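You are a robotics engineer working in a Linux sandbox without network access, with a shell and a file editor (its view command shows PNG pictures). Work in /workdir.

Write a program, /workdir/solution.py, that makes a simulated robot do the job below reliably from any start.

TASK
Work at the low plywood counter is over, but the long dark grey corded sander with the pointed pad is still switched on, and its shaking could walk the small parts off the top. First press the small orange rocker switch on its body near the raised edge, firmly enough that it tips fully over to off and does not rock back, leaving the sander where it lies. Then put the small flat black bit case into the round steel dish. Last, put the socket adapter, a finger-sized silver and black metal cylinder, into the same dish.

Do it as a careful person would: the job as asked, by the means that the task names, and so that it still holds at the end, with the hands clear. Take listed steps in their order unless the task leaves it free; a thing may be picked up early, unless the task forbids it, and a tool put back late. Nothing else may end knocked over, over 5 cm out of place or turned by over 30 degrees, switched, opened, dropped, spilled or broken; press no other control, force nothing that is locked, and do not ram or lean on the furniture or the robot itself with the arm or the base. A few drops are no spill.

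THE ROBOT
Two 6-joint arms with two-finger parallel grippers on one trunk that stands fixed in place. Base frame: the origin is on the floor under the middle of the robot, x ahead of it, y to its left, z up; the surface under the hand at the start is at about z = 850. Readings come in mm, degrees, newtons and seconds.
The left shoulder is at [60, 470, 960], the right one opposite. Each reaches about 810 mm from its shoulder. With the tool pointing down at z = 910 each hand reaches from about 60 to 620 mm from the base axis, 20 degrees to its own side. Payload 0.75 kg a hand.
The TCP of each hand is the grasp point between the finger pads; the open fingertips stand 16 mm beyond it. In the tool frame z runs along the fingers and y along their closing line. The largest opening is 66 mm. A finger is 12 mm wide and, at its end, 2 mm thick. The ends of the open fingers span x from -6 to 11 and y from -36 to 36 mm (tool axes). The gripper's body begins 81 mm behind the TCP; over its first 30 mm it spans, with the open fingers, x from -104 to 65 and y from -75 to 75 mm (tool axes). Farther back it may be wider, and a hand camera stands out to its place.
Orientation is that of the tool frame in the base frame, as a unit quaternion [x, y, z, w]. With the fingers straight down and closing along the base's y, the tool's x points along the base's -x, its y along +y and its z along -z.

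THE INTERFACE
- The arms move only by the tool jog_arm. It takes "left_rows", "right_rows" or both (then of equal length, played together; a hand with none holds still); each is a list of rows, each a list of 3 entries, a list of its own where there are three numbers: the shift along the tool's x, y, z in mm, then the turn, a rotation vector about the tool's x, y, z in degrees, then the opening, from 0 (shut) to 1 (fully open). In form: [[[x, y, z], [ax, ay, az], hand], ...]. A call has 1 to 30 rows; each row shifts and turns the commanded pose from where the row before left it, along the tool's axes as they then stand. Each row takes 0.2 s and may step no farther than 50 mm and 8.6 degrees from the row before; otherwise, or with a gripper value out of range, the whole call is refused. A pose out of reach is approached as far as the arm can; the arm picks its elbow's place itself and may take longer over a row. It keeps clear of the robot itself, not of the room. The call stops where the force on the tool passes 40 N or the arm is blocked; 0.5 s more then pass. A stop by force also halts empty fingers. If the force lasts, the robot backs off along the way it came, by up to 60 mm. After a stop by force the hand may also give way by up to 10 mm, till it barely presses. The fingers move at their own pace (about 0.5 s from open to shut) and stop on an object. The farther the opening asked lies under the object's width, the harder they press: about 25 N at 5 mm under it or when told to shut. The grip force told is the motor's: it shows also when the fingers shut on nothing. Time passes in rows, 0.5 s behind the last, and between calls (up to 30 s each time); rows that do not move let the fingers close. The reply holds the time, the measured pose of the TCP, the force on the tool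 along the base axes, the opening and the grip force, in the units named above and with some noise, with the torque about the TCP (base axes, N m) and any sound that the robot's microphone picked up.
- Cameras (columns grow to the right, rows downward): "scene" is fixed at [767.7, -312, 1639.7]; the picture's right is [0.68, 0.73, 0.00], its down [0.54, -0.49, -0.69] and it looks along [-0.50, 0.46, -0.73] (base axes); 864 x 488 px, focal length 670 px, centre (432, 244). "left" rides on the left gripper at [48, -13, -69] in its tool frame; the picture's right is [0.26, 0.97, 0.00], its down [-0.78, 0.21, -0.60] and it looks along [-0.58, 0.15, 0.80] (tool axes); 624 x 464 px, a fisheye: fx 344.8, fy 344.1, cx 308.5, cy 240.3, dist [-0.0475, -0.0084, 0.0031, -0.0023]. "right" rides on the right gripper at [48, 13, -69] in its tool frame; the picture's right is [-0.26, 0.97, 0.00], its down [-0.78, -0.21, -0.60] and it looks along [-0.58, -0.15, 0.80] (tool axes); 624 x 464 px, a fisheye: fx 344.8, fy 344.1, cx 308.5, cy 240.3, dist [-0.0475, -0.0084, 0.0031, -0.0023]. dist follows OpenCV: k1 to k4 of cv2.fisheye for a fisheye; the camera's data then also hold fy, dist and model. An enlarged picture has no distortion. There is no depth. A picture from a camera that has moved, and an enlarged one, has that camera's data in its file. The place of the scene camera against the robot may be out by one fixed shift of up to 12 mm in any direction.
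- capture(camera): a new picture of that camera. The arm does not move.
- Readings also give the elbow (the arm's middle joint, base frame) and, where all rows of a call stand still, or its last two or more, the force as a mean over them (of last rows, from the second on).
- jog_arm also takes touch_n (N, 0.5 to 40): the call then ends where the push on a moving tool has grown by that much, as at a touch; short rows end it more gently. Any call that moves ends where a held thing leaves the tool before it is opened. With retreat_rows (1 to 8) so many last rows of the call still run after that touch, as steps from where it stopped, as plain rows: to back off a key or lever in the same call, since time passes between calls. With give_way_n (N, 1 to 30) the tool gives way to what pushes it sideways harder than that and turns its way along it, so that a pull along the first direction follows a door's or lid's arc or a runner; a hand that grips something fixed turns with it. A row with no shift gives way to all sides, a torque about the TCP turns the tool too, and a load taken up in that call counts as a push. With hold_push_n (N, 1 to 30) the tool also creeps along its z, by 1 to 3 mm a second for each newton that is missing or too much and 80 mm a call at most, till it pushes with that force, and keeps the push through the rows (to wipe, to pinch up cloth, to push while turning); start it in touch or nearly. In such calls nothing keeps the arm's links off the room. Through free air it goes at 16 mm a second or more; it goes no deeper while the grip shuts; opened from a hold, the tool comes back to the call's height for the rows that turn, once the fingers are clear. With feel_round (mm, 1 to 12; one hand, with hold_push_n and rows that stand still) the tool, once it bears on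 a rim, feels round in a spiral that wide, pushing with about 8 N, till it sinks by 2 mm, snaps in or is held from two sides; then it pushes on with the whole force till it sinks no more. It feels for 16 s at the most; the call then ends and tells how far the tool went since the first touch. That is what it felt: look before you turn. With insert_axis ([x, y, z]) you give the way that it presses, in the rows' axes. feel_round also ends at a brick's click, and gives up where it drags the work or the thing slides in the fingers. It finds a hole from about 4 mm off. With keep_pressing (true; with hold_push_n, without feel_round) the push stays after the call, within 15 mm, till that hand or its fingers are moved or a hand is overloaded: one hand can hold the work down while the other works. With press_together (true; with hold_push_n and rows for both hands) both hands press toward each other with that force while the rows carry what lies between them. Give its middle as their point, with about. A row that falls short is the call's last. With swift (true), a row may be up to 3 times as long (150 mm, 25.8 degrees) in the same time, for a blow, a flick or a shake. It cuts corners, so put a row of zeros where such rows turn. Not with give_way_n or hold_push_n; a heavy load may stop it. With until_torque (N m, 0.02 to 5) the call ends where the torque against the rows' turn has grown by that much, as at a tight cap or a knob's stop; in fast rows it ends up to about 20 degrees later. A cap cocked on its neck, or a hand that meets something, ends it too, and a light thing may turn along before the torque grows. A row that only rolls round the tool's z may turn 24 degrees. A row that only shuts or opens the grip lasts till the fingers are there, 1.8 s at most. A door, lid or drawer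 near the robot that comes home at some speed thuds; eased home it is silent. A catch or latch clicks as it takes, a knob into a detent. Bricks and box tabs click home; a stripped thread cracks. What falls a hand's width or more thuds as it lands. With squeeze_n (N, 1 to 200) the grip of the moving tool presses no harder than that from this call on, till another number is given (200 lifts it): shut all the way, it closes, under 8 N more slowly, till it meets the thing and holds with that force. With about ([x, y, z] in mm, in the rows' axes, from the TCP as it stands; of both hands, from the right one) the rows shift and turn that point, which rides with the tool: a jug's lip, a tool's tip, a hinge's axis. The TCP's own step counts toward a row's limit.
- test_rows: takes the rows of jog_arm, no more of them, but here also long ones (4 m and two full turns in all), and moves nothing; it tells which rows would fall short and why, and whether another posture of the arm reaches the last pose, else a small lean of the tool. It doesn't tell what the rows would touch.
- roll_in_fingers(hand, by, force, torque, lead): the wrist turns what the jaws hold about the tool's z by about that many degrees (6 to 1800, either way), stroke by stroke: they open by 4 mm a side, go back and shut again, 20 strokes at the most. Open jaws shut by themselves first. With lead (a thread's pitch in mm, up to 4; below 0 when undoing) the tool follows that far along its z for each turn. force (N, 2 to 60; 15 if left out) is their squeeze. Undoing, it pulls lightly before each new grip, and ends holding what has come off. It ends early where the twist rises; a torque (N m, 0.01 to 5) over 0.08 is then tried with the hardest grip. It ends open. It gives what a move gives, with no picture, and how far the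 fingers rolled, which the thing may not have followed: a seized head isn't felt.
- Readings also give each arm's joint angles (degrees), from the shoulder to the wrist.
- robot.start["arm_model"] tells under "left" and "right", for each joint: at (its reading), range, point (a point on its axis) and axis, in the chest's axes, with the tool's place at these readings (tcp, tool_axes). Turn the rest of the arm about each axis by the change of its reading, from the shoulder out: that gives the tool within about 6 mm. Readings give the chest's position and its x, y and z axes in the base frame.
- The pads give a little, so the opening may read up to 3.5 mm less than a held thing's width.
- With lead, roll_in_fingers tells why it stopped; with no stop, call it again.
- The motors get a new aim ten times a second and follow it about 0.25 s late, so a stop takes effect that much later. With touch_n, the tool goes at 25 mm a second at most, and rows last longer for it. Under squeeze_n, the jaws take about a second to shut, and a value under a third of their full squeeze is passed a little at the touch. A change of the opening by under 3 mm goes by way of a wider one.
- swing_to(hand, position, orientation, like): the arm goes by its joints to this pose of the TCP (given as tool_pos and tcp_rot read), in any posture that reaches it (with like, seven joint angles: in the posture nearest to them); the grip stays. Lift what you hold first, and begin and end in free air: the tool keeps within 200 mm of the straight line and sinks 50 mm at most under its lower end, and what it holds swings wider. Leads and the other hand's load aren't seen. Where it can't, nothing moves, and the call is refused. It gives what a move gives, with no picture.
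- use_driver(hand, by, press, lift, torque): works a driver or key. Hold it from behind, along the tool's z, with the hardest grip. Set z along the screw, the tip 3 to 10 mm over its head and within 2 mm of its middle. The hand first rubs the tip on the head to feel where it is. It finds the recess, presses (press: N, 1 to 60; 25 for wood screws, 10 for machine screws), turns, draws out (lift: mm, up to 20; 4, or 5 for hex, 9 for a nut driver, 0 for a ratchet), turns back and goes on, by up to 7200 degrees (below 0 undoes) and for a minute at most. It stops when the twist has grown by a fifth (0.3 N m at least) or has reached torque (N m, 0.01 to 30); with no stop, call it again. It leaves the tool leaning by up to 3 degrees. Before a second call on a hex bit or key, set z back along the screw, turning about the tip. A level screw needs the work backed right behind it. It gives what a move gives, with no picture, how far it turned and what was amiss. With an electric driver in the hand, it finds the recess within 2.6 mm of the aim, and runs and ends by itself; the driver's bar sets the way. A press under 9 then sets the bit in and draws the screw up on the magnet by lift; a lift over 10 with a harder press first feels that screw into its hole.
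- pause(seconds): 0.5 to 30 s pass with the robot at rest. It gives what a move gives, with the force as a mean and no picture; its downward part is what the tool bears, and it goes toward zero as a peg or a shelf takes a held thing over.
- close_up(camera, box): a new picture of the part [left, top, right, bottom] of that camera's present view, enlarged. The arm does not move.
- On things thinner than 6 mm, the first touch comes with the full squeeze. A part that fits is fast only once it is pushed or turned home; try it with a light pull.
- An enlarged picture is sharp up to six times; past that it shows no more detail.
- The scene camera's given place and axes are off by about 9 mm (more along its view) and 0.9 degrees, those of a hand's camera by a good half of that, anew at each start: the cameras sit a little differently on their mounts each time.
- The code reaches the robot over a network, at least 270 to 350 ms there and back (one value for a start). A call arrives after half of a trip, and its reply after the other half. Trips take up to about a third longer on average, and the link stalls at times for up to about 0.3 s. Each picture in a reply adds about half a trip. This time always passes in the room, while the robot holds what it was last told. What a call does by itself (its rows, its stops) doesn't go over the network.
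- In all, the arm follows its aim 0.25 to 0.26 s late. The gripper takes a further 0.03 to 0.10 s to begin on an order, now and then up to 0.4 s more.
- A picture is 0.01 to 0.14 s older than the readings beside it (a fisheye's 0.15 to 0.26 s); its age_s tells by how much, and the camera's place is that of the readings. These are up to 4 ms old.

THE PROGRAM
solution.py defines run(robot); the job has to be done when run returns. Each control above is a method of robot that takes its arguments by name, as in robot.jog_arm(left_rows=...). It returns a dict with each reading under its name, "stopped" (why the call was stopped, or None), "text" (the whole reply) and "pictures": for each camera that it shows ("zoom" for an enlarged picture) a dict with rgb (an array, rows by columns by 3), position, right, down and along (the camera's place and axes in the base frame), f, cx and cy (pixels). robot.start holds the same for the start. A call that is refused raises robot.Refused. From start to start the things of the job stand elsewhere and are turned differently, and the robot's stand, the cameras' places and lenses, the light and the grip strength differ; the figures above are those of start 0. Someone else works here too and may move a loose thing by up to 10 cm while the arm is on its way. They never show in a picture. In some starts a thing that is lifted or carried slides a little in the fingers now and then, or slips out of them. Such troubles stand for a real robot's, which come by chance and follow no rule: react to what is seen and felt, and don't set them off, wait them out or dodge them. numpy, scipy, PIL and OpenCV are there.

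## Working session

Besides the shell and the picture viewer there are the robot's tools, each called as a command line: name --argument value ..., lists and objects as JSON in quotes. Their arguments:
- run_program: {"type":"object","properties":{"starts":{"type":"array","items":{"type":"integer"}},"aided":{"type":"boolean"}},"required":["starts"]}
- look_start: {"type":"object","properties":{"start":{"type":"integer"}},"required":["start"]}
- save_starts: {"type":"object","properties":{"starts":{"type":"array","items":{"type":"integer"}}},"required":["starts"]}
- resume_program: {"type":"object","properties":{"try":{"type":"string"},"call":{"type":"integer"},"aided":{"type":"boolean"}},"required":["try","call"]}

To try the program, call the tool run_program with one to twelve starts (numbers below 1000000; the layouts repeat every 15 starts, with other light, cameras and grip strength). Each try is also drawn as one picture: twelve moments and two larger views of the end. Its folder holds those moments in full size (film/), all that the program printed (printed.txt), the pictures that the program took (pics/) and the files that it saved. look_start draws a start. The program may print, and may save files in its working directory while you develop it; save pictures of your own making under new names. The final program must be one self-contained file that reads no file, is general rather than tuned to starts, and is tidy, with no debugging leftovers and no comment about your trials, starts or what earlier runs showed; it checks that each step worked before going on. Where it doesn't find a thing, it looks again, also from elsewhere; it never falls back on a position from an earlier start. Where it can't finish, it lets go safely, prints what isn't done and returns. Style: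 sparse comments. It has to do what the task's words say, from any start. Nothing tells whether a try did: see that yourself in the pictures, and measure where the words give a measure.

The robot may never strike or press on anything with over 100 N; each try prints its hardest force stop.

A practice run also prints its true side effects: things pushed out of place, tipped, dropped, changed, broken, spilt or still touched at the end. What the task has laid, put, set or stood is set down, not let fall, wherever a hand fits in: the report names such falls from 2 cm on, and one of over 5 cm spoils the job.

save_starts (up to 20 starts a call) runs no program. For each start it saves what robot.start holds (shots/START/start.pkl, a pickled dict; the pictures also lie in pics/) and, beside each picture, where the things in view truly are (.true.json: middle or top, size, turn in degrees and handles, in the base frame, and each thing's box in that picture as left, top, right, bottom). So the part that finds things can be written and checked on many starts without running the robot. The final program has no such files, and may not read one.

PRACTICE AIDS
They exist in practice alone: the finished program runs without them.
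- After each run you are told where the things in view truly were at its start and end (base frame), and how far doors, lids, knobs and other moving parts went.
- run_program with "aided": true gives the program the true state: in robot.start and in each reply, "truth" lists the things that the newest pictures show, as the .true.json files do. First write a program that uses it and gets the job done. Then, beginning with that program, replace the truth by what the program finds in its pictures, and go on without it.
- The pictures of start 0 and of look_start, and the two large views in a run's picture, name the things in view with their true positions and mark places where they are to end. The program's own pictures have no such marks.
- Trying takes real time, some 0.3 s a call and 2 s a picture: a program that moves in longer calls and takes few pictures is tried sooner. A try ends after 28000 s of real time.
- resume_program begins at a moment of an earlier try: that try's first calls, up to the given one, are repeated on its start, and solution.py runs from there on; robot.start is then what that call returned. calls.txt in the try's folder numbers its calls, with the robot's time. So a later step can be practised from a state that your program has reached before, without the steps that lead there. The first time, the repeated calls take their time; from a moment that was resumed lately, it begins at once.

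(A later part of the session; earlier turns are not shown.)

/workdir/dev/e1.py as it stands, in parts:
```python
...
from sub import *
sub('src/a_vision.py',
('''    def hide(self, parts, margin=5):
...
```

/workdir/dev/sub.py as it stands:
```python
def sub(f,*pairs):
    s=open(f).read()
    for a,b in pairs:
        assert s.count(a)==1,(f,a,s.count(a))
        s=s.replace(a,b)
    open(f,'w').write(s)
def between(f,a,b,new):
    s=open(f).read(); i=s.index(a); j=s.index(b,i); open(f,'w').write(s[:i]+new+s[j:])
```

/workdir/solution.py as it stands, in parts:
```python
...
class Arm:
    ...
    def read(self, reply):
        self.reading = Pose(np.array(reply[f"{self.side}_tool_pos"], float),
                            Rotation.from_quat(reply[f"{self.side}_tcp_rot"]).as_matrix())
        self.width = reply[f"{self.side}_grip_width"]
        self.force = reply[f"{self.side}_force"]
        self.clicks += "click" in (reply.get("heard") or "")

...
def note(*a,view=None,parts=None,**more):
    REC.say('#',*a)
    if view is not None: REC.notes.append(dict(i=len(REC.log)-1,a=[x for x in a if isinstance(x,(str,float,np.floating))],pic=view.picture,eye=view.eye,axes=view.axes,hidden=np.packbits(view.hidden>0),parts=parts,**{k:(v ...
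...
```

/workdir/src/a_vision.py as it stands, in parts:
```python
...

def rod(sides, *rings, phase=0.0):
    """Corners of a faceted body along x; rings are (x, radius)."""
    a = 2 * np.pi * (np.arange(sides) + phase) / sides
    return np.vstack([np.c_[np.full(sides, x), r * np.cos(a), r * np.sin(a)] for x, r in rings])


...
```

run_program --starts '[59,74,89,52,57,58,60,63,65,67,68,70]' --aided true

```text
start 59: the program ran to its end; ended at 259 s after 147 calls; force stops 0; side effects: none; picture: runs/017_start59/film.png
truly, at the start (base frame, mm): bit case middle [400.0, -208.0, 858.0], turned 135.0 degrees; steel parts dish middle [372.0, 101.0, 871.0], turned -160.0 degrees; socket adapter middle [456.0, -93.0, 861.0], turned 39.0 degrees; detail sander middle [550.0, 165.0, 883.0], turned -90.0 degrees
truly, at the end (base frame, mm): detail sander switch middle [583.0, 170.0, 894.0], turned to -0.0 degrees (shut 0.0, open 30.0); bit case middle [358.0, 110.0, 872.0], turned -120.0 degrees; steel parts dish middle [372.0, 101.0, 871.0], turned -160.0 degrees; socket adapter middle [394.0, 87.0, 874.0], turned 63.0 degrees; digital level middle [520.0, -450.0, 875.0], turned -90.0 degrees; digital level power button middle [520.0, -373.0, 906.0], slid to -0.0 (shut 0.0, open 4.0); laser measure measure button middle [595.0, -386.0, 884.0], slid to -0.0 (shut 0.0, open 4.0); laser measure middle [595.0, -400.0, 864.0], turned -90.0 degrees; laser measure power button middle [595.0, -362.0, 884.0], slid to -0.0 (shut 0.0, open 4.0); pine cleat middle [570.0, -760.0, 869.0], turned -90.0 degrees; moisture meter middle [675.0, -407.0, 863.0], turned -90.0 degrees; moisture meter power button middle [675.0, -359.0, 882.0], slid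 to -0.0 (shut 0.0, open 4.0)
truly, parts that move: detail sander switch turns from 0 (shut) to 30 (open) degrees: 30 at the start, -0 to 30 on the way, -0 at the end; moisture meter power button slides from 0 (shut) to 4 (open) mm: -0 at the start, -0 to -0 on the way, -0 at the end; digital level power button slides from 0 (shut) to 4 (open) mm: -0 at the start, -0 to -0 on the way, -0 at the end; laser measure power button slides from 0 (shut) to 4 (open) mm: -0 at the start, -0 to -0 on the way, -0 at the end; laser measure measure button slides from 0 (shut) to 4 (open) mm: -0 at the start, -0 to -0 on the way, -0 at the end; pine cleat first screw slides from 0 (shut) to 20 (open) mm: 0 at the start, 0 to 0 on the way, 0 at the end; pine cleat second screw slides from 0 (shut) to 20 (open) mm: 0 at the start, 0 to 0 on the way, 0 at the end; screw gun direction switch slides from -4 (shut) to 4 (open) mm: 0 at the start, 0 to 0 on the way, 0 at the end
Setback: the bit case has moved
Done.

start 74: the program ran to its end; ended at 249 s after 138 calls; force stops 0; side effects: none; picture: runs/017_start74/film.png
truly, at the start (base frame, mm): detail sander switch middle [580.0, 170.0, 899.0], turned to 30.0 degrees (shut 0.0, open 30.0); bit case middle [400.0, -208.0, 858.0], turned 135.0 degrees; steel parts dish middle [372.0, 101.0, 871.0], turned -160.0 degrees; socket adapter middle [456.0, -93.0, 861.0], turned 39.0 degrees
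truly, at the end (base frame, mm): detail sander switch middle [583.0, 170.0, 894.0], turned to -0.0 degrees (shut 0.0, open 30.0); bit case middle [358.0, 110.0, 872.0], turned -118.0 degrees; steel parts dish middle [372.0, 101.0, 871.0], turned -160.0 degrees; socket adapter middle [395.0, 86.0, 874.0], turned 64.0 degrees; digital level middle [520.0, -450.0, 875.0], turned -90.0 degrees; digital level power button middle [520.0, -373.0, 906.0], slid to -0.0 (shut 0.0, open 4.0); laser measure measure button middle [595.0, -386.0, 884.0], slid to -0.0 (shut 0.0, open 4.0); laser measure middle [595.0, -400.0, 864.0], turned -90.0 degrees; laser measure power button middle [595.0, -362.0, 884.0], slid to -0.0 (shut 0.0, open 4.0); pine cleat middle [570.0, -760.0, 869.0], turned -90.0 degrees; moisture meter middle [675.0, -406.0, 863.0], turned -90.0 degrees; moisture meter power button middle [675.0, -358.0, 882.0], slid to -0.0 (shut 0.0, open 4.0)
truly, parts that move: detail sander switch turns from 0 (shut) to 30 (open) degrees: 30 at the start, -0 to 30 on the way, -0 at the end; moisture meter power button slides from 0 (shut) to 4 (open) mm: -0 at the start, -0 to -0 on the way, -0 at the end; digital level power button slides from 0 (shut) to 4 (open) mm: -0 at the start, -0 to -0 on the way, -0 at the end; laser measure power button slides from 0 (shut) to 4 (open) mm: -0 at the start, -0 to -0 on the way, -0 at the end; laser measure measure button slides from 0 (shut) to 4 (open) mm: -0 at the start, -0 to -0 on the way, -0 at the end; pine cleat first screw slides from 0 (shut) to 20 (open) mm: 0 at the start, 0 to 0 on the way, 0 at the end; pine cleat second screw slides from 0 (shut) to 20 (open) mm: 0 at the start, 0 to 0 on the way, 0 at the end
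Done.

start 89: the program ran to its end; ended at 259 s after 147 calls; force stops 0; side effects: none; picture: runs/017_start89/film.png
truly, at the start (base frame, mm): detail sander switch middle [581.0, 170.0, 899.0], turned to 30.0 degrees (shut 0.0, open 30.0); bit case middle [400.0, -208.0, 858.0], turned 135.0 degrees; steel parts dish middle [372.0, 101.0, 871.0], turned -160.0 degrees; socket adapter middle [456.0, -93.0, 861.0], turned 39.0 degrees; digital level power button middle [520.0, -373.0, 906.0], slid to -0.0 (shut 0.0, open 4.0); detail sander middle [550.0, 165.0, 883.0], turned -90.0 degrees
truly, at the end (base frame, mm): detail sander switch middle [583.0, 170.0, 894.0], turned to -0.0 degrees (shut 0.0, open 30.0); bit case middle [354.0, 111.0, 872.0], turned -121.0 degrees; steel parts dish middle [372.0, 101.0, 871.0], turned -160.0 degrees; socket adapter middle [394.0, 86.0, 874.0], turned 64.0 degrees; digital level middle [520.0, -450.0, 875.0], turned -90.0 degrees; digital level power button middle [520.0, -373.0, 906.0], slid to -0.0 (shut 0.0, open 4.0); laser measure measure button middle [595.0, -386.0, 884.0], slid to -0.0 (shut 0.0, open 4.0); laser measure middle [595.0, -400.0, 864.0], turned -90.0 degrees; laser measure power button middle [595.0, -362.0, 884.0], slid to -0.0 (shut 0.0, open 4.0); pine cleat middle [570.0, -760.0, 869.0], turned -90.0 degrees; moisture meter middle [675.0, -407.0, 863.0], turned -90.0 degrees; moisture meter power button middle [675.0, -359.0, 882.0], slid to -0.0 (shut 0.0, open 4.0)
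truly, parts that move: detail sander switch turns from 0 (shut) to 30 (open) degrees: 30 at the start, -0 to 30 on the way, -0 at the end; digital level power button slides from 0 (shut) to 4 (open) mm: -0 at the start, -0 to -0 on the way, -0 at the end; laser measure measure button slides from 0 (shut) to 4 (open) mm: -0 at the start, -0 to -0 on the way, -0 at the end; laser measure power button slides from 0 (shut) to 4 (open) mm: -0 at the start, -0 to -0 on the way, -0 at the end; moisture meter power button slides from 0 (shut) to 4 (open) mm: -0 at the start, -0 to -0 on the way, -0 at the end; pine cleat first screw slides from 0 (shut) to 20 (open) mm: 0 at the start, 0 to 0 on the way, 0 at the end; pine cleat second screw slides from 0 (shut) to 20 (open) mm: 0 at the start, 0 to 0 on the way, 0 at the end
Setback: the bit case has moved
Done.

start 52: the program ran to its end; ended at 240 s after 137 calls; force stops 0; side effects: none; picture: runs/017_start52/film.png
truly, at the start (base frame, mm): detail sander switch middle [580.0, 220.0, 899.0], turned to 30.0 degrees (shut 0.0, open 30.0); bit case middle [528.0, -136.0, 858.0], turned 175.0 degrees; steel parts dish middle [356.0, 193.0, 871.0], turned -27.0 degrees; socket adapter middle [277.0, -40.0, 861.0], turned -149.0 degrees; detail sander middle [550.0, 215.0, 883.0], turned -90.0 degrees; digital level power button middle [592.0, -323.0, 906.0], slid to -0.0 (shut 0.0, open 4.0)
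truly, at the end (base frame, mm): detail sander switch middle [583.0, 220.0, 894.0], turned to -0.0 degrees (shut 0.0, open 30.0); bit case middle [341.0, 199.0, 872.0], turned -115.0 degrees; steel parts dish middle [356.0, 193.0, 871.0], turned -27.0 degrees; socket adapter middle [388.0, 185.0, 874.0], turned 66.0 degrees; pine cleat first screw middle [570.0, -675.0, 900.0], slid to 0.0 (shut 0.0, open 20.0); digital level middle [592.0, -400.0, 875.0], turned -90.0 degrees; pine cleat middle [570.0, -710.0, 869.0], turned -90.0 degrees; digital level power button middle [592.0, -323.0, 906.0], slid to -0.0 (shut 0.0, open 4.0); detail sander middle [550.0, 215.0, 883.0], turned -90.0 degrees; laser measure measure button middle [667.0, -336.0, 884.0], slid to -0.0 (shut 0.0, open 4.0); old batten middle [660.0, -710.0, 869.0], turned -90.0 degrees; laser measure middle [667.0, -350.0, 864.0], turned -90.0 degrees
truly, parts that move: detail sander switch turns from 0 (shut) to 30 (open) degrees: 30 at the start, -0 to 30 on the way, -0 at the end; digital level power button slides from 0 (shut) to 4 (open) mm: -0 at the start, -0 to -0 on the way, -0 at the end; laser measure measure button slides from 0 (shut) to 4 (open) mm: -0 at the start, -0 to -0 on the way, -0 at the end; laser measure power button slides from 0 (shut) to 4 (open) mm: -0 at the start, -0 to -0 on the way, -0 at the end; moisture meter power button slides from 0 (shut) to 4 (open) mm: -0 at the start, -0 to -0 on the way, -0 at the end; screw gun direction switch slides from -4 (shut) to 4 (open) mm: 0 at the start, 0 to 0 on the way, 0 at the end; screw gun trigger slides from 0 (shut) to 7 (open) mm: -0 at the start, -0 to -0 on the way, -0 at the end; screw gun chuck turns from 0 (shut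) to 360 (open) degrees: 0 at the start, 0 to 0 on the way, 0 at the end
Done.

start 57: the program ran to its end; ended at 168 s after 105 calls; force stops 0; side effects: none; picture: runs/017_start57/film.png
truly, at the start (base frame, mm): detail sander switch middle [531.0, 220.0, 899.0], turned to 30.0 degrees (shut 0.0, open 30.0); bit case middle [401.0, -176.0, 858.0], turned 21.0 degrees; steel parts dish middle [331.0, 93.0, 871.0], turned -160.0 degrees; socket adapter middle [248.0, -189.0, 861.0], turned 98.0 degrees; detail sander middle [500.0, 215.0, 883.0], turned -90.0 degrees; digital level power button middle [495.0, -375.0, 906.0], slid to -0.0 (shut 0.0, open 4.0)
truly, at the end (base frame, mm): detail sander switch middle [533.0, 220.0, 894.0], turned to -0.0 degrees (shut 0.0, open 30.0); bit case middle [315.0, 100.0, 872.0], turned 61.0 degrees; steel parts dish middle [331.0, 93.0, 871.0], turned -160.0 degrees; socket adapter middle [357.0, 81.0, 874.0], turned 62.0 degrees; digital level middle [495.0, -452.0, 875.0], turned -90.0 degrees; digital level power button middle [495.0, -375.0, 906.0], slid to -0.0 (shut 0.0, open 4.0); pine cleat first screw middle [520.0, -675.0, 900.0], slid to 0.0 (shut 0.0, open 20.0); laser measure measure button middle [570.0, -388.0, 884.0], slid to -0.0 (shut 0.0, open 4.0); pine cleat middle [520.0, -710.0, 869.0], turned -90.0 degrees; laser measure middle [570.0, -402.0, 864.0], turned -90.0 degrees; laser measure power button middle [570.0, -364.0, 884.0], slid to -0.0 (shut 0.0, open 4.0); detail sander middle [500.0, 215.0, 883.0], turned -90.0 degrees; old batten middle [610.0, -710.0, 869.0], turned -90.0 degrees; moisture meter middle [650.0, -409.0, 863.0], turned -90.0 degrees
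truly, parts that move: detail sander switch turns from 0 (shut) to 30 (open) degrees: 30 at the start, -0 to 30 on the way, -0 at the end; digital level power button slides from 0 (shut) to 4 (open) mm: -0 at the start, -0 to -0 on the way, -0 at the end; laser measure measure button slides from 0 (shut) to 4 (open) mm: -0 at the start, -0 to -0 on the way, -0 at the end; laser measure power button slides from 0 (shut) to 4 (open) mm: -0 at the start, -0 to -0 on the way, -0 at the end; moisture meter power button slides from 0 (shut) to 4 (open) mm: -0 at the start, -0 to -0 on the way, -0 at the end; screw gun direction switch slides from -4 (shut) to 4 (open) mm: 0 at the start, 0 to 0 on the way, 0 at the end; screw gun trigger slides from 0 (shut) to 7 (open) mm: -0 at the start, -0 to -0 on the way, -0 at the end; pine cleat first screw slides from 0 (shut) to 20 (open) mm: 0 at the start, 0 to 0 on the way, 0 at the end
Done.

start 58: the program ran to its end; ended at 226 s after 132 calls; force stops 0; side effects: none; picture: runs/017_start58/film.png
truly, at the start (base frame, mm): detail sander switch middle [531.0, 270.0, 899.0], turned to 30.0 degrees (shut 0.0, open 30.0); bit case middle [384.0, -147.0, 858.0], turned -147.0 degrees; steel parts dish middle [277.0, 158.0, 871.0], turned 152.0 degrees; socket adapter middle [297.0, -165.0, 861.0], turned -99.0 degrees; detail sander middle [500.0, 265.0, 883.0], turned -90.0 degrees; digital level power button middle [495.0, -349.0, 906.0], slid to -0.0 (shut 0.0, open 4.0)
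truly, at the end (base frame, mm): detail sander switch middle [533.0, 270.0, 894.0], turned to 0.1 degrees (shut 0.0, open 30.0); bit case middle [261.0, 164.0, 872.0], turned -108.0 degrees; steel parts dish middle [277.0, 158.0, 871.0], turned 152.0 degrees; socket adapter middle [307.0, 151.0, 874.0], turned -105.0 degrees; digital level middle [495.0, -426.0, 875.0], turned -90.0 degrees; pine cleat first screw middle [520.0, -625.0, 900.0], slid to 0.0 (shut 0.0, open 20.0); digital level power button middle [495.0, -349.0, 906.0], slid to -0.0 (shut 0.0, open 4.0); pine cleat middle [520.0, -660.0, 869.0], turned -90.0 degrees; pine cleat second screw middle [520.0, -695.0, 900.0], slid to 0.0 (shut 0.0, open 20.0); detail sander middle [500.0, 265.0, 883.0], turned -90.0 degrees; laser measure measure button middle [570.0, -362.0, 884.0], slid to -0.0 (shut 0.0, open 4.0); laser measure middle [570.0, -376.0, 864.0], turned -90.0 degrees; laser measure power button middle [570.0, -338.0, 884.0], slid to -0.0 (shut 0.0, open 4.0); old batten middle [610.0, -660.0, 869.0], turned -90.0 degrees; moisture meter middle [650.0, -383.0, 863.0], turned -90.0 degrees
truly, parts that move: detail sander switch turns from 0 (shut) to 30 (open) degrees: 30 at the start, 0.1 to 30 on the way, 0.1 at the end; digital level power button slides from 0 (shut) to 4 (open) mm: -0 at the start, -0 to -0 on the way, -0 at the end; laser measure measure button slides from 0 (shut) to 4 (open) mm: -0 at the start, -0 to -0 on the way, -0 at the end; moisture meter power button slides from 0 (shut) to 4 (open) mm: -0 at the start, -0 to -0 on the way, -0 at the end; laser measure power button slides from 0 (shut) to 4 (open) mm: -0 at the start, -0 to -0 on the way, -0 at the end; screw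 gun direction switch slides from -4 (shut) to 4 (open) mm: 0 at the start, 0 to 0 on the way, 0 at the end; screw gun trigger slides from 0 (shut) to 7 (open) mm: -0 at the start, -0 to -0 on the way, -0 at the end; pine cleat first screw slides from 0 (shut) to 20 (open) mm: 0 at the start, 0 to 0 on the way, 0 at the end
Done.

start 60: the program ran to its end; ended at 236 s after 139 calls; force stops 0; side effects: none; picture: runs/017_start60/film.png
truly, at the start (base frame, mm): detail sander switch middle [530.0, 220.0, 899.0], turned to 30.0 degrees (shut 0.0, open 30.0); bit case middle [383.0, -48.0, 858.0], turned 164.0 degrees; steel parts dish middle [344.0, 142.0, 871.0], turned 107.0 degrees; socket adapter middle [214.0, -97.0, 861.0], turned -98.0 degrees; detail sander middle [500.0, 215.0, 883.0], turned -90.0 degrees; digital level power button middle [495.0, -277.0, 906.0], slid to -0.0 (shut 0.0, open 4.0); laser measure power button middle [570.0, -266.0, 884.0], slid to -0.0 (shut 0.0, open 4.0); laser measure measure button middle [570.0, -290.0, 884.0], slid to -0.0 (shut 0.0, open 4.0); digital level middle [495.0, -354.0, 875.0], turned -90.0 degrees; laser measure middle [570.0, -304.0, 864.0], turned -90.0 degrees
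truly, at the end (base frame, mm): detail sander switch middle [533.0, 220.0, 894.0], turned to -0.0 degrees (shut 0.0, open 30.0); bit case middle [331.0, 149.0, 872.0], turned -115.0 degrees; steel parts dish middle [344.0, 142.0, 871.0], turned 107.0 degrees; socket adapter middle [375.0, 133.0, 874.0], turned -112.0 degrees; pine cleat first screw middle [520.0, -675.0, 900.0], slid to 0.0 (shut 0.0, open 20.0); digital level middle [495.0, -354.0, 875.0], turned -90.0 degrees; digital level power button middle [495.0, -277.0, 906.0], slid to -0.0 (shut 0.0, open 4.0); pine cleat middle [520.0, -710.0, 869.0], turned -90.0 degrees; pine cleat second screw middle [520.0, -745.0, 900.0], slid to 0.0 (shut 0.0, open 20.0); detail sander middle [500.0, 215.0, 883.0], turned -90.0 degrees; laser measure measure button middle [570.0, -290.0, 884.0], slid to -0.0 (shut 0.0, open 4.0); laser measure middle [570.0, -304.0, 864.0], turned -90.0 degrees; laser measure power button middle [570.0, -266.0, 884.0], slid to -0.0 (shut 0.0, open 4.0); old batten middle [610.0, -710.0, 869.0], turned -90.0 degrees
truly, parts that move: detail sander switch turns from 0 (shut) to 30 (open) degrees: 30 at the start, -0 to 30 on the way, -0 at the end; digital level power button slides from 0 (shut) to 4 (open) mm: -0 at the start, -0 to -0 on the way, -0 at the end; laser measure power button slides from 0 (shut) to 4 (open) mm: -0 at the start, -0 to -0 on the way, -0 at the end; laser measure measure button slides from 0 (shut) to 4 (open) mm: -0 at the start, -0 to -0 on the way, -0 at the end; pine cleat first screw slides from 0 (shut) to 20 (open) mm: 0 at the start, 0 to 0 on the way, 0 at the end; pine cleat second screw slides from 0 (shut) to 20 (open) mm: 0 at the start, 0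 to 0 on the way, 0 at the end; moisture meter power button slides from 0 (shut) to 4 (open) mm: -0 at the start, -0 to -0 on the way, -0 at the end; screw gun direction switch slides from -4 (shut) to 4 (open) mm: 0 at the start, 0 to 0 on the way, 0 at the end
Setback: the bit case has moved
Done.

start 63: the program ran to its end; ended at 178 s after 106 calls; force stops 0; side effects: none; picture: runs/017_start63/film.png
truly, at the start (base frame, mm): detail sander switch middle [530.0, 270.0, 899.0], turned to 30.0 degrees (shut 0.0, open 30.0); bit case middle [432.0, -183.0, 858.0], turned -140.0 degrees; steel parts dish middle [334.0, 129.0, 871.0], turned 91.0 degrees; socket adapter middle [279.0, -204.0, 861.0], turned 24.0 degrees; detail sander middle [500.0, 265.0, 883.0], turned -90.0 degrees; digital level power button middle [495.0, -327.0, 906.0], slid to -0.0 (shut 0.0, open 4.0); laser measure power button middle [570.0, -316.0, 884.0], slid to -0.0 (shut 0.0, open 4.0); laser measure measure button middle [570.0, -340.0, 884.0], slid to -0.0 (shut 0.0, open 4.0); digital level middle [495.0, -404.0, 875.0], turned -90.0 degrees
truly, at the end (base frame, mm): detail sander switch middle [533.0, 270.0, 894.0], turned to 0.1 degrees (shut 0.0, open 30.0); bit case middle [318.0, 134.0, 872.0], turned -114.0 degrees; steel parts dish middle [334.0, 129.0, 871.0], turned 91.0 degrees; socket adapter middle [361.0, 118.0, 874.0], turned 69.0 degrees; pine cleat first screw middle [520.0, -625.0, 900.0], slid to 0.0 (shut 0.0, open 20.0); digital level middle [495.0, -404.0, 875.0], turned -90.0 degrees; digital level power button middle [495.0, -327.0, 906.0], slid to -0.0 (shut 0.0, open 4.0); pine cleat middle [520.0, -660.0, 869.0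], turned -90.0 degrees; pine cleat second screw middle [520.0, -695.0, 900.0], slid to 0.0 (shut 0.0, open 20.0); laser measure measure button middle [570.0, -340.0, 884.0], slid to -0.0 (shut 0.0, open 4.0); detail sander middle [500.0, 265.0, 883.0], turned -90.0 degrees; laser measure middle [570.0, -354.0, 864.0], turned -90.0 degrees; laser measure power button middle [570.0, -316.0, 884.0], slid to -0.0 (shut 0.0, open 4.0); old batten middle [610.0, -660.0, 869.0], turned -90.0 degrees; moisture meter middle [650.0, -360.0, 863.0], turned -90.0 degrees; moisture meter power button middle [650.0, -312.0, 882.0], slid to -0.0 (shut 0.0, open 4.0)
truly, parts that move: detail sander switch turns from 0 (shut) to 30 (open) degrees: 30 at the start, 0.1 to 30 on the way, 0.1 at the end; digital level power button slides from 0 (shut) to 4 (open) mm: -0 at the start, -0 to -0 on the way, -0 at the end; laser measure power button slides from 0 (shut) to 4 (open) mm: -0 at the start, -0 to -0 on the way, -0 at the end; laser measure measure button slides from 0 (shut) to 4 (open) mm: -0 at the start, -0 to -0 on the way, -0 at the end; moisture meter power button slides from 0 (shut) to 4 (open) mm: -0 at the start, -0 to -0 on the way, -0 at the end; screw gun chuck turns from 0 (shut) to 360 (open) degrees: 0 at the start, 0 to 0 on the way, 0 at the end; screw gun trigger slides from 0 (shut) to 7 (open) mm: -0 at the start, -0 to -0 on the way, -0 at the end; pine cleat first screw slides from 0 (shut) to 20 (open) mm: 0 at the start, 0 to 0 on the way, 0 at the end
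Done.

start 65: the program ran to its end; ended at 175 s after 107 calls; force stops 0; side effects: none; picture: runs/017_start65/film.png
truly, at the start (base frame, mm): detail sander switch middle [530.0, 170.0, 899.0], turned to 30.0 degrees (shut 0.0, open 30.0); bit case middle [440.0, -68.0, 858.0], turned 24.0 degrees; steel parts dish middle [276.0, 43.0, 871.0], turned -56.0 degrees; socket adapter middle [219.0, -298.0, 861.0], turned -118.0 degrees; detail sander middle [500.0, 165.0, 883.0], turned -90.0 degrees
truly, at the end (base frame, mm): detail sander switch middle [533.0, 170.0, 894.0], turned to 0.1 degrees (shut 0.0, open 30.0); bit case middle [261.0, 40.0, 872.0], turned 96.0 degrees; steel parts dish middle [276.0, 43.0, 871.0], turned -56.0 degrees; socket adapter middle [304.0, 49.0, 874.0], turned -85.0 degrees; digital level power button middle [495.0, -441.0, 906.0], slid to -0.0 (shut 0.0, open 4.0); digital level middle [495.0, -518.0, 875.0], turned -90.0 degrees; laser measure measure button middle [570.0, -454.0, 884.0], slid to -0.0 (shut 0.0, open 4.0); laser measure power button middle [570.0, -430.0, 884.0], slid to -0.0 (shut 0.0, open 4.0); laser measure middle [570.0, -468.0, 864.0], turned -90.0 degrees; pine cleat middle [520.0, -760.0, 869.0], turned -90.0 degrees; moisture meter power button middle [650.0, -426.0, 882.0], slid to -0.0 (shut 0.0, open 4.0); moisture meter middle [650.0, -474.0, 863.0], turned -90.0 degrees; old batten middle [610.0, -760.0, 869.0], turned -90.0 degrees; detail sander middle [500.0, 165.0, 883.0], turned -90.0 degrees
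truly, parts that move: detail sander switch turns from 0 (shut) to 30 (open) degrees: 30 at the start, 0.1 to 30 on the way, 0.1 at the end; digital level power button slides from 0 (shut) to 4 (open) mm: -0 at the start, -0 to -0 on the way, -0 at the end; laser measure power button slides from 0 (shut) to 4 (open) mm: -0 at the start, -0 to -0 on the way, -0 at the end; laser measure measure button slides from 0 (shut) to 4 (open) mm: -0 at the start, -0 to -0 on the way, -0 at the end; moisture meter power button slides from 0 (shut) to 4 (open) mm: -0 at the start, -0 to -0 on the way, -0 at the end
Done.

start 67: the program ran to its end; ended at 313 s after 174 calls; force stops 0; side effects: none; picture: runs/017_start67/film.png
truly, at the start (base frame, mm): detail sander switch middle [581.0, 220.0, 899.0], turned to 30.0 degrees (shut 0.0, open 30.0); bit case middle [528.0, -136.0, 858.0], turned 175.0 degrees; steel parts dish middle [356.0, 193.0, 871.0], turned -27.0 degrees; socket adapter middle [277.0, -40.0, 861.0], turned -149.0 degrees; detail sander middle [550.0, 215.0, 883.0], turned -90.0 degrees
truly, at the end (base frame, mm): detail sander switch middle [583.0, 220.0, 894.0], turned to -0.0 degrees (shut 0.0, open 30.0); bit case middle [344.0, 197.0, 872.0], turned -113.0 degrees; steel parts dish middle [356.0, 193.0, 871.0], turned -27.0 degrees; socket adapter middle [389.0, 180.0, 874.0], turned 68.0 degrees; pine cleat first screw middle [570.0, -675.0, 900.0], slid to 0.0 (shut 0.0, open 20.0); digital level middle [592.0, -400.0, 875.0], turned -90.0 degrees; pine cleat middle [570.0, -710.0, 869.0], turned -90.0 degrees; pine cleat second screw middle [570.0, -745.0, 900.0], slid to 0.0 (shut 0.0, open 20.0); digital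 level power button middle [592.0, -323.0, 906.0], slid to -0.0 (shut 0.0, open 4.0); detail sander middle [550.0, 215.0, 883.0], turned -90.0 degrees; old batten middle [660.0, -710.0, 869.0], turned -90.0 degrees; laser measure measure button middle [667.0, -336.0, 884.0], slid to -0.0 (shut 0.0, open 4.0)
truly, parts that move: detail sander switch turns from 0 (shut) to 30 (open) degrees: 30 at the start, -0 to 30 on the way, -0 at the end; pine cleat first screw slides from 0 (shut) to 20 (open) mm: 0 at the start, 0 to 0 on the way, 0 at the end; digital level power button slides from 0 (shut) to 4 (open) mm: -0 at the start, -0 to -0 on the way, -0 at the end; laser measure measure button slides from 0 (shut) to 4 (open) mm: -0 at the start, -0 to -0 on the way, -0 at the end; laser measure power button slides from 0 (shut) to 4 (open) mm: -0 at the start, -0 to -0 on the way, -0 at the end; moisture meter power button slides from 0 (shut) to 4 (open) mm: -0 at the start, -0 to -0 on the way, -0 at the end; screw gun direction switch slides from -4 (shut) to 4 (open) mm: 0 at the start, 0 to 0 on the way, 0 at the end; screw gun trigger slides from 0 (shut) to 7 (open) mm: -0 at the start, -0 to -0 on the way, -0 at the end
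Setback: the left arm was stopped in row 7 (left hand): the held thing left the tool; the commanded pose is now the measured one
Setback: the left arm was stopped in row 7 (left hand): the held thing left the tool; the commanded pose is now the measured one
Done.

start 68: the program ran to its end; ended at 175 s after 105 calls; force stops 0; side effects: none; picture: runs/017_start68/film.png
truly, at the start (base frame, mm): detail sander switch middle [531.0, 170.0, 899.0], turned to 30.0 degrees (shut 0.0, open 30.0); bit case middle [526.0, -60.0, 858.0], turned -96.0 degrees; steel parts dish middle [306.0, 57.0, 871.0], turned 63.0 degrees; socket adapter middle [346.0, -235.0, 861.0], turned -24.0 degrees; detail sander middle [500.0, 165.0, 883.0], turned -90.0 degrees; digital level power button middle [550.0, -373.0, 906.0], slid to -0.0 (shut 0.0, open 4.0)
truly, at the end (base frame, mm): detail sander switch middle [533.0, 170.0, 894.0], turned to -0.0 degrees (shut 0.0, open 30.0); bit case middle [291.0, 64.0, 872.0], turned -115.0 degrees; steel parts dish middle [306.0, 57.0, 871.0], turned 63.0 degrees; socket adapter middle [331.0, 45.0, 874.0], turned 66.0 degrees; digital level middle [550.0, -450.0, 875.0], turned -90.0 degrees; digital level power button middle [550.0, -373.0, 906.0], slid to -0.0 (shut 0.0, open 4.0); pine cleat middle [520.0, -760.0, 869.0], turned -90.0 degrees; laser measure measure button middle [625.0, -386.0, 884.0], slid to -0.0 (shut 0.0, open 4.0); laser measure middle [625.0, -400.0, 864.0], turned -90.0 degrees; laser measure power button middle [625.0, -362.0, 884.0], slid to -0.0 (shut 0.0, open 4.0); old batten middle [610.0, -760.0, 869.0], turned -90.0 degrees; detail sander middle [500.0, 165.0, 883.0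], turned -90.0 degrees
truly, parts that move: detail sander switch turns from 0 (shut) to 30 (open) degrees: 30 at the start, -0 to 30 on the way, -0 at the end; digital level power button slides from 0 (shut) to 4 (open) mm: -0 at the start, -0 to -0 on the way, -0 at the end; laser measure measure button slides from 0 (shut) to 4 (open) mm: -0 at the start, -0 to -0 on the way, -0 at the end; laser measure power button slides from 0 (shut) to 4 (open) mm: -0 at the start, -0 to -0 on the way, -0 at the end; moisture meter power button slides from 0 (shut) to 4 (open) mm: -0 at the start, -0 to -0 on the way, -0 at the end; screw gun chuck turns from 0 (shut) to 360 (open) degrees: 0 at the start, 0 to 0 on the way, 0 at the end
Done.

start 70: the program ran to its end; ended at 248 s after 143 calls; force stops 0; side effects: none; picture: runs/017_start70/film.png
truly, at the start (base frame, mm): detail sander switch middle [531.0, 270.0, 899.0], turned to 30.0 degrees (shut 0.0, open 30.0); bit case middle [529.0, 38.0, 858.0], turned 102.0 degrees; steel parts dish middle [304.0, 185.0, 871.0], turned 75.0 degrees; socket adapter middle [312.0, -57.0, 861.0], turned -13.0 degrees; detail sander middle [500.0, 265.0, 883.0], turned -90.0 degrees; digital level power button middle [495.0, -220.0, 906.0], slid to -0.0 (shut 0.0, open 4.0); laser measure power button middle [570.0, -209.0, 884.0], slid to -0.0 (shut 0.0, open 4.0); digital level middle [495.0, -297.0, 875.0], turned -90.0 degrees; laser measure measure button middle [570.0, -233.0, 884.0], slid to -0.0 (shut 0.0, open 4.0); laser measure middle [570.0, -247.0, 864.0], turned -90.0 degrees
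truly, at the end (base frame, mm): detail sander switch middle [533.0, 270.0, 894.0], turned to 0.1 degrees (shut 0.0, open 30.0); bit case middle [286.0, 190.0, 872.0], turned 72.0 degrees; steel parts dish middle [304.0, 185.0, 871.0], turned 75.0 degrees; socket adapter middle [333.0, 179.0, 874.0], turned -110.0 degrees; pine cleat first screw middle [520.0, -625.0, 900.0], slid to 0.0 (shut 0.0, open 20.0); pine cleat middle [520.0, -660.0, 869.0], turned -90.0 degrees; pine cleat second screw middle [520.0, -695.0, 900.0], slid to 0.0 (shut 0.0, open 20.0); digital level middle [495.0, -297.0, 875.0], turned -90.0 degrees; detail sander middle [500.0, 265.0, 883.0], turned -90.0 degrees; digital level power button middle [495.0, -220.0, 906.0], slid to -0.0 (shut 0.0, open 4.0); old batten middle [610.0, -660.0, 869.0], turned -90.0 degrees; laser measure middle [570.0, -247.0, 864.0], turned -90.0 degrees; laser measure measure button middle [570.0, -233.0, 884.0], slid to -0.0 (shut 0.0, open 4.0); laser measure power button middle [570.0, -209.0, 884.0], slid to -0.0 (shut 0.0, open 4.0)
truly, parts that move: detail sander switch turns from 0 (shut) to 30 (open) degrees: 30 at the start, 0.1 to 30 on the way, 0.1 at the end; digital level power button slides from 0 (shut) to 4 (open) mm: -0 at the start, -0 to -0 on the way, -0 at the end; laser measure power button slides from 0 (shut) to 4 (open) mm: -0 at the start, -0 to -0 on the way, -0 at the end; laser measure measure button slides from 0 (shut) to 4 (open) mm: -0 at the start, -0 to -0 on the way, -0 at the end; pine cleat first screw slides from 0 (shut) to 20 (open) mm: 0 at the start, 0 to 0 on the way, 0 at the end; pine cleat second screw slides from 0 (shut) to 20 (open) mm: 0 at the start, 0 to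 0 on the way, 0 at the end; moisture meter power button slides from 0 (shut) to 4 (open) mm: -0 at the start, -0 to -0 on the way, -0 at the end
Setback: the right arm was stopped in row 1 (right hand): the held thing left the tool; the commanded pose is now the measured one
Done.
```

```bash
cd /workdir; for s in 59 89 60; do echo == $s; grep -E ' # (sight bit|SETBACK|relay |tilt)|TRUE bit' runs/017_start$s/trace.txt | grep -B7 -A3 SETBACK | sh dev/f; done; echo; grep -h '# relay \[' runs/017_*/trace.txt | sh dev/f
```

```text
== 59
12 # tilt left [-0.7 -0.1 -0.5] [573.5 170. 892.1]
27 # relay [360. -70. 850.] 68.19 627.46
27 # relay costs 0 0.0 right
29 # sight bit case [ 393.6 -209.8 855.3] 130.81 1.0 1.0 [-1.3 -0.7 0. ]
30 TRUE bit case [407.0, -205.0, 858.0] 136.0 0
31 TRUE bit case [456.0, -183.0, 858.0] 139.0 0
31 # sight bit case [ 428.4 -200.5 856.3] 134.32 0.87 0.79 [-0.4 -1. 0. ]
31 # SETBACK the bit case has moved
32 TRUE bit case [487.0, -169.0, 858.0] 136.0 0
34 # relay [360. -70. 850.] 68.19 627.46
34 # relay costs 0 0.0 right
== 89
12 # tilt left [-0.8 0.2 -0.4] [573.4 171.2 891.7]
26 # relay [380. -50. 850.] 67.82 620.4
26 # relay costs 0 0.0 right
28 # sight bit case [ 392.6 -210. 853.4] 131.62 0.93 1.0 [-0.9 -1.1 0. ]
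29 TRUE bit case [390.0, -270.0, 858.0] 141.0 0
30 TRUE bit case [385.0, -302.0, 858.0] 143.0 0
30 # sight bit case [ 375.5 -298.9 855.4] 139.06 0.61 0.55 [-0.8 -0.8 0. ]
30 # SETBACK the bit case has moved
33 # relay [380. -50. 850.] 67.82 620.4
33 # relay costs 0 0.0 right
35 # sight bit case [ 379. -302.5 854. ] 139.54 0.99 1.0 [-1.3 -1.8 0. ]
== 60
12 # tilt left [-1.3 0.4 -0.4] [522.1 219.3 892.3]
26 # tilt left [-1.2 0.4 -0.4] [343.9 143.7 868.9]
28 # sight bit case [384.8 -49. 855.6] 163.9 0.99 1.0 [ 0.3 0.4 -0. ]
29 TRUE bit case [394.0, -82.0, 858.0] 165.0 0
30 TRUE bit case [407.0, -127.0, 858.0] 169.0 0
30 # sight bit case [ 399.8 -101.9 857.7] 167.19 0.82 0.74 [ 0.2 -0.2 0. ]
30 # SETBACK the bit case has moved
31 TRUE bit case [411.0, -140.0, 858.0] 170.0 0
33 # relay [250. -30. 850.] 68.48 546.08
33 # relay costs 0 0.0 right

27 # relay [360. 20. 850.] 81.18 551.91
62 # relay [300. 0. 850.] 80.0 539.07
27 # relay [360. -70. 850.] 68.19 627.46
34 # relay [360. -70. 850.] 68.19 627.46
33 # relay [250. -30. 850.] 68.48 546.08
27 # relay [380. 10. 850.] 79.91 571.05
28 # relay [360. 30. 850.] 80.31 553.38
54 # relay [360. 30. 850.] 80.31 553.38
27 # relay [380. -40. 850.] 76.67 612.05
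26 # relay [380. -50. 850.] 67.82 620.4
33 # relay [380. -50. 850.] 67.82 620.4
```

```bash
cd /workdir; python3 - <<'E'
import sys; sys.path.insert(0,'dev')
from sub import *
sub('src/a_vision.py',('def rod(sides, *rings, phase=0.0):','def rod(sides, *rings):'),('(np.arange(sides) + phase) / sides','np.arange(sides) / sides'))
E
cat > dev/final.sh <<'E'
cd /workdir; cat src/*.py | grep -v 'note(' > solution.py
python3 -m py_compile solution.py; awk 'length>100{print FILENAME": "FNR" "length}' solution.py; wc -l solution.py; grep -nE 'note|truth|pickle|open\(|start [0-9]' solution.py
python3 - <<'P'
import ast,re,collections
s=open('/workdir/solution.py').read(); t=ast.parse(s); c=collections.Counter(re.findall(r'\w+',s))
for n in ast.walk(t):
    if isinstance(n,(ast.FunctionDef,ast.ClassDef)) and c[n.name]<2: print('unused',n.name)
    if isinstance(n,ast.Name) and isinstance(n.ctx,ast.Store) and c[n.id]<2: print('unused',n.id)
    if isinstance(n,ast.FunctionDef):
        st={x.id for x in ast.walk(n) if isinstance(x,ast.Name) and isinstance(x.ctx,ast.Store)}|{a.arg for a in n.args.args}; ld={x.id for x in ast.walk(n) if isinstance(x,ast.Name) and isinstance(x.ctx,ast.Load)}
        if st-ld-{'_','self'}: print(n.name,st-ld-{'_','self'})
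P
E
sh dev/final.sh; grep -n '#' solution.py | grep -v -- '-----' | cut -c1-120 | wc -l
```

```text
1135 solution.py
779:        """Those of the things that the scene camera shows to have moved; notes where to."""
unused __matmul__
unused __add__
33
```

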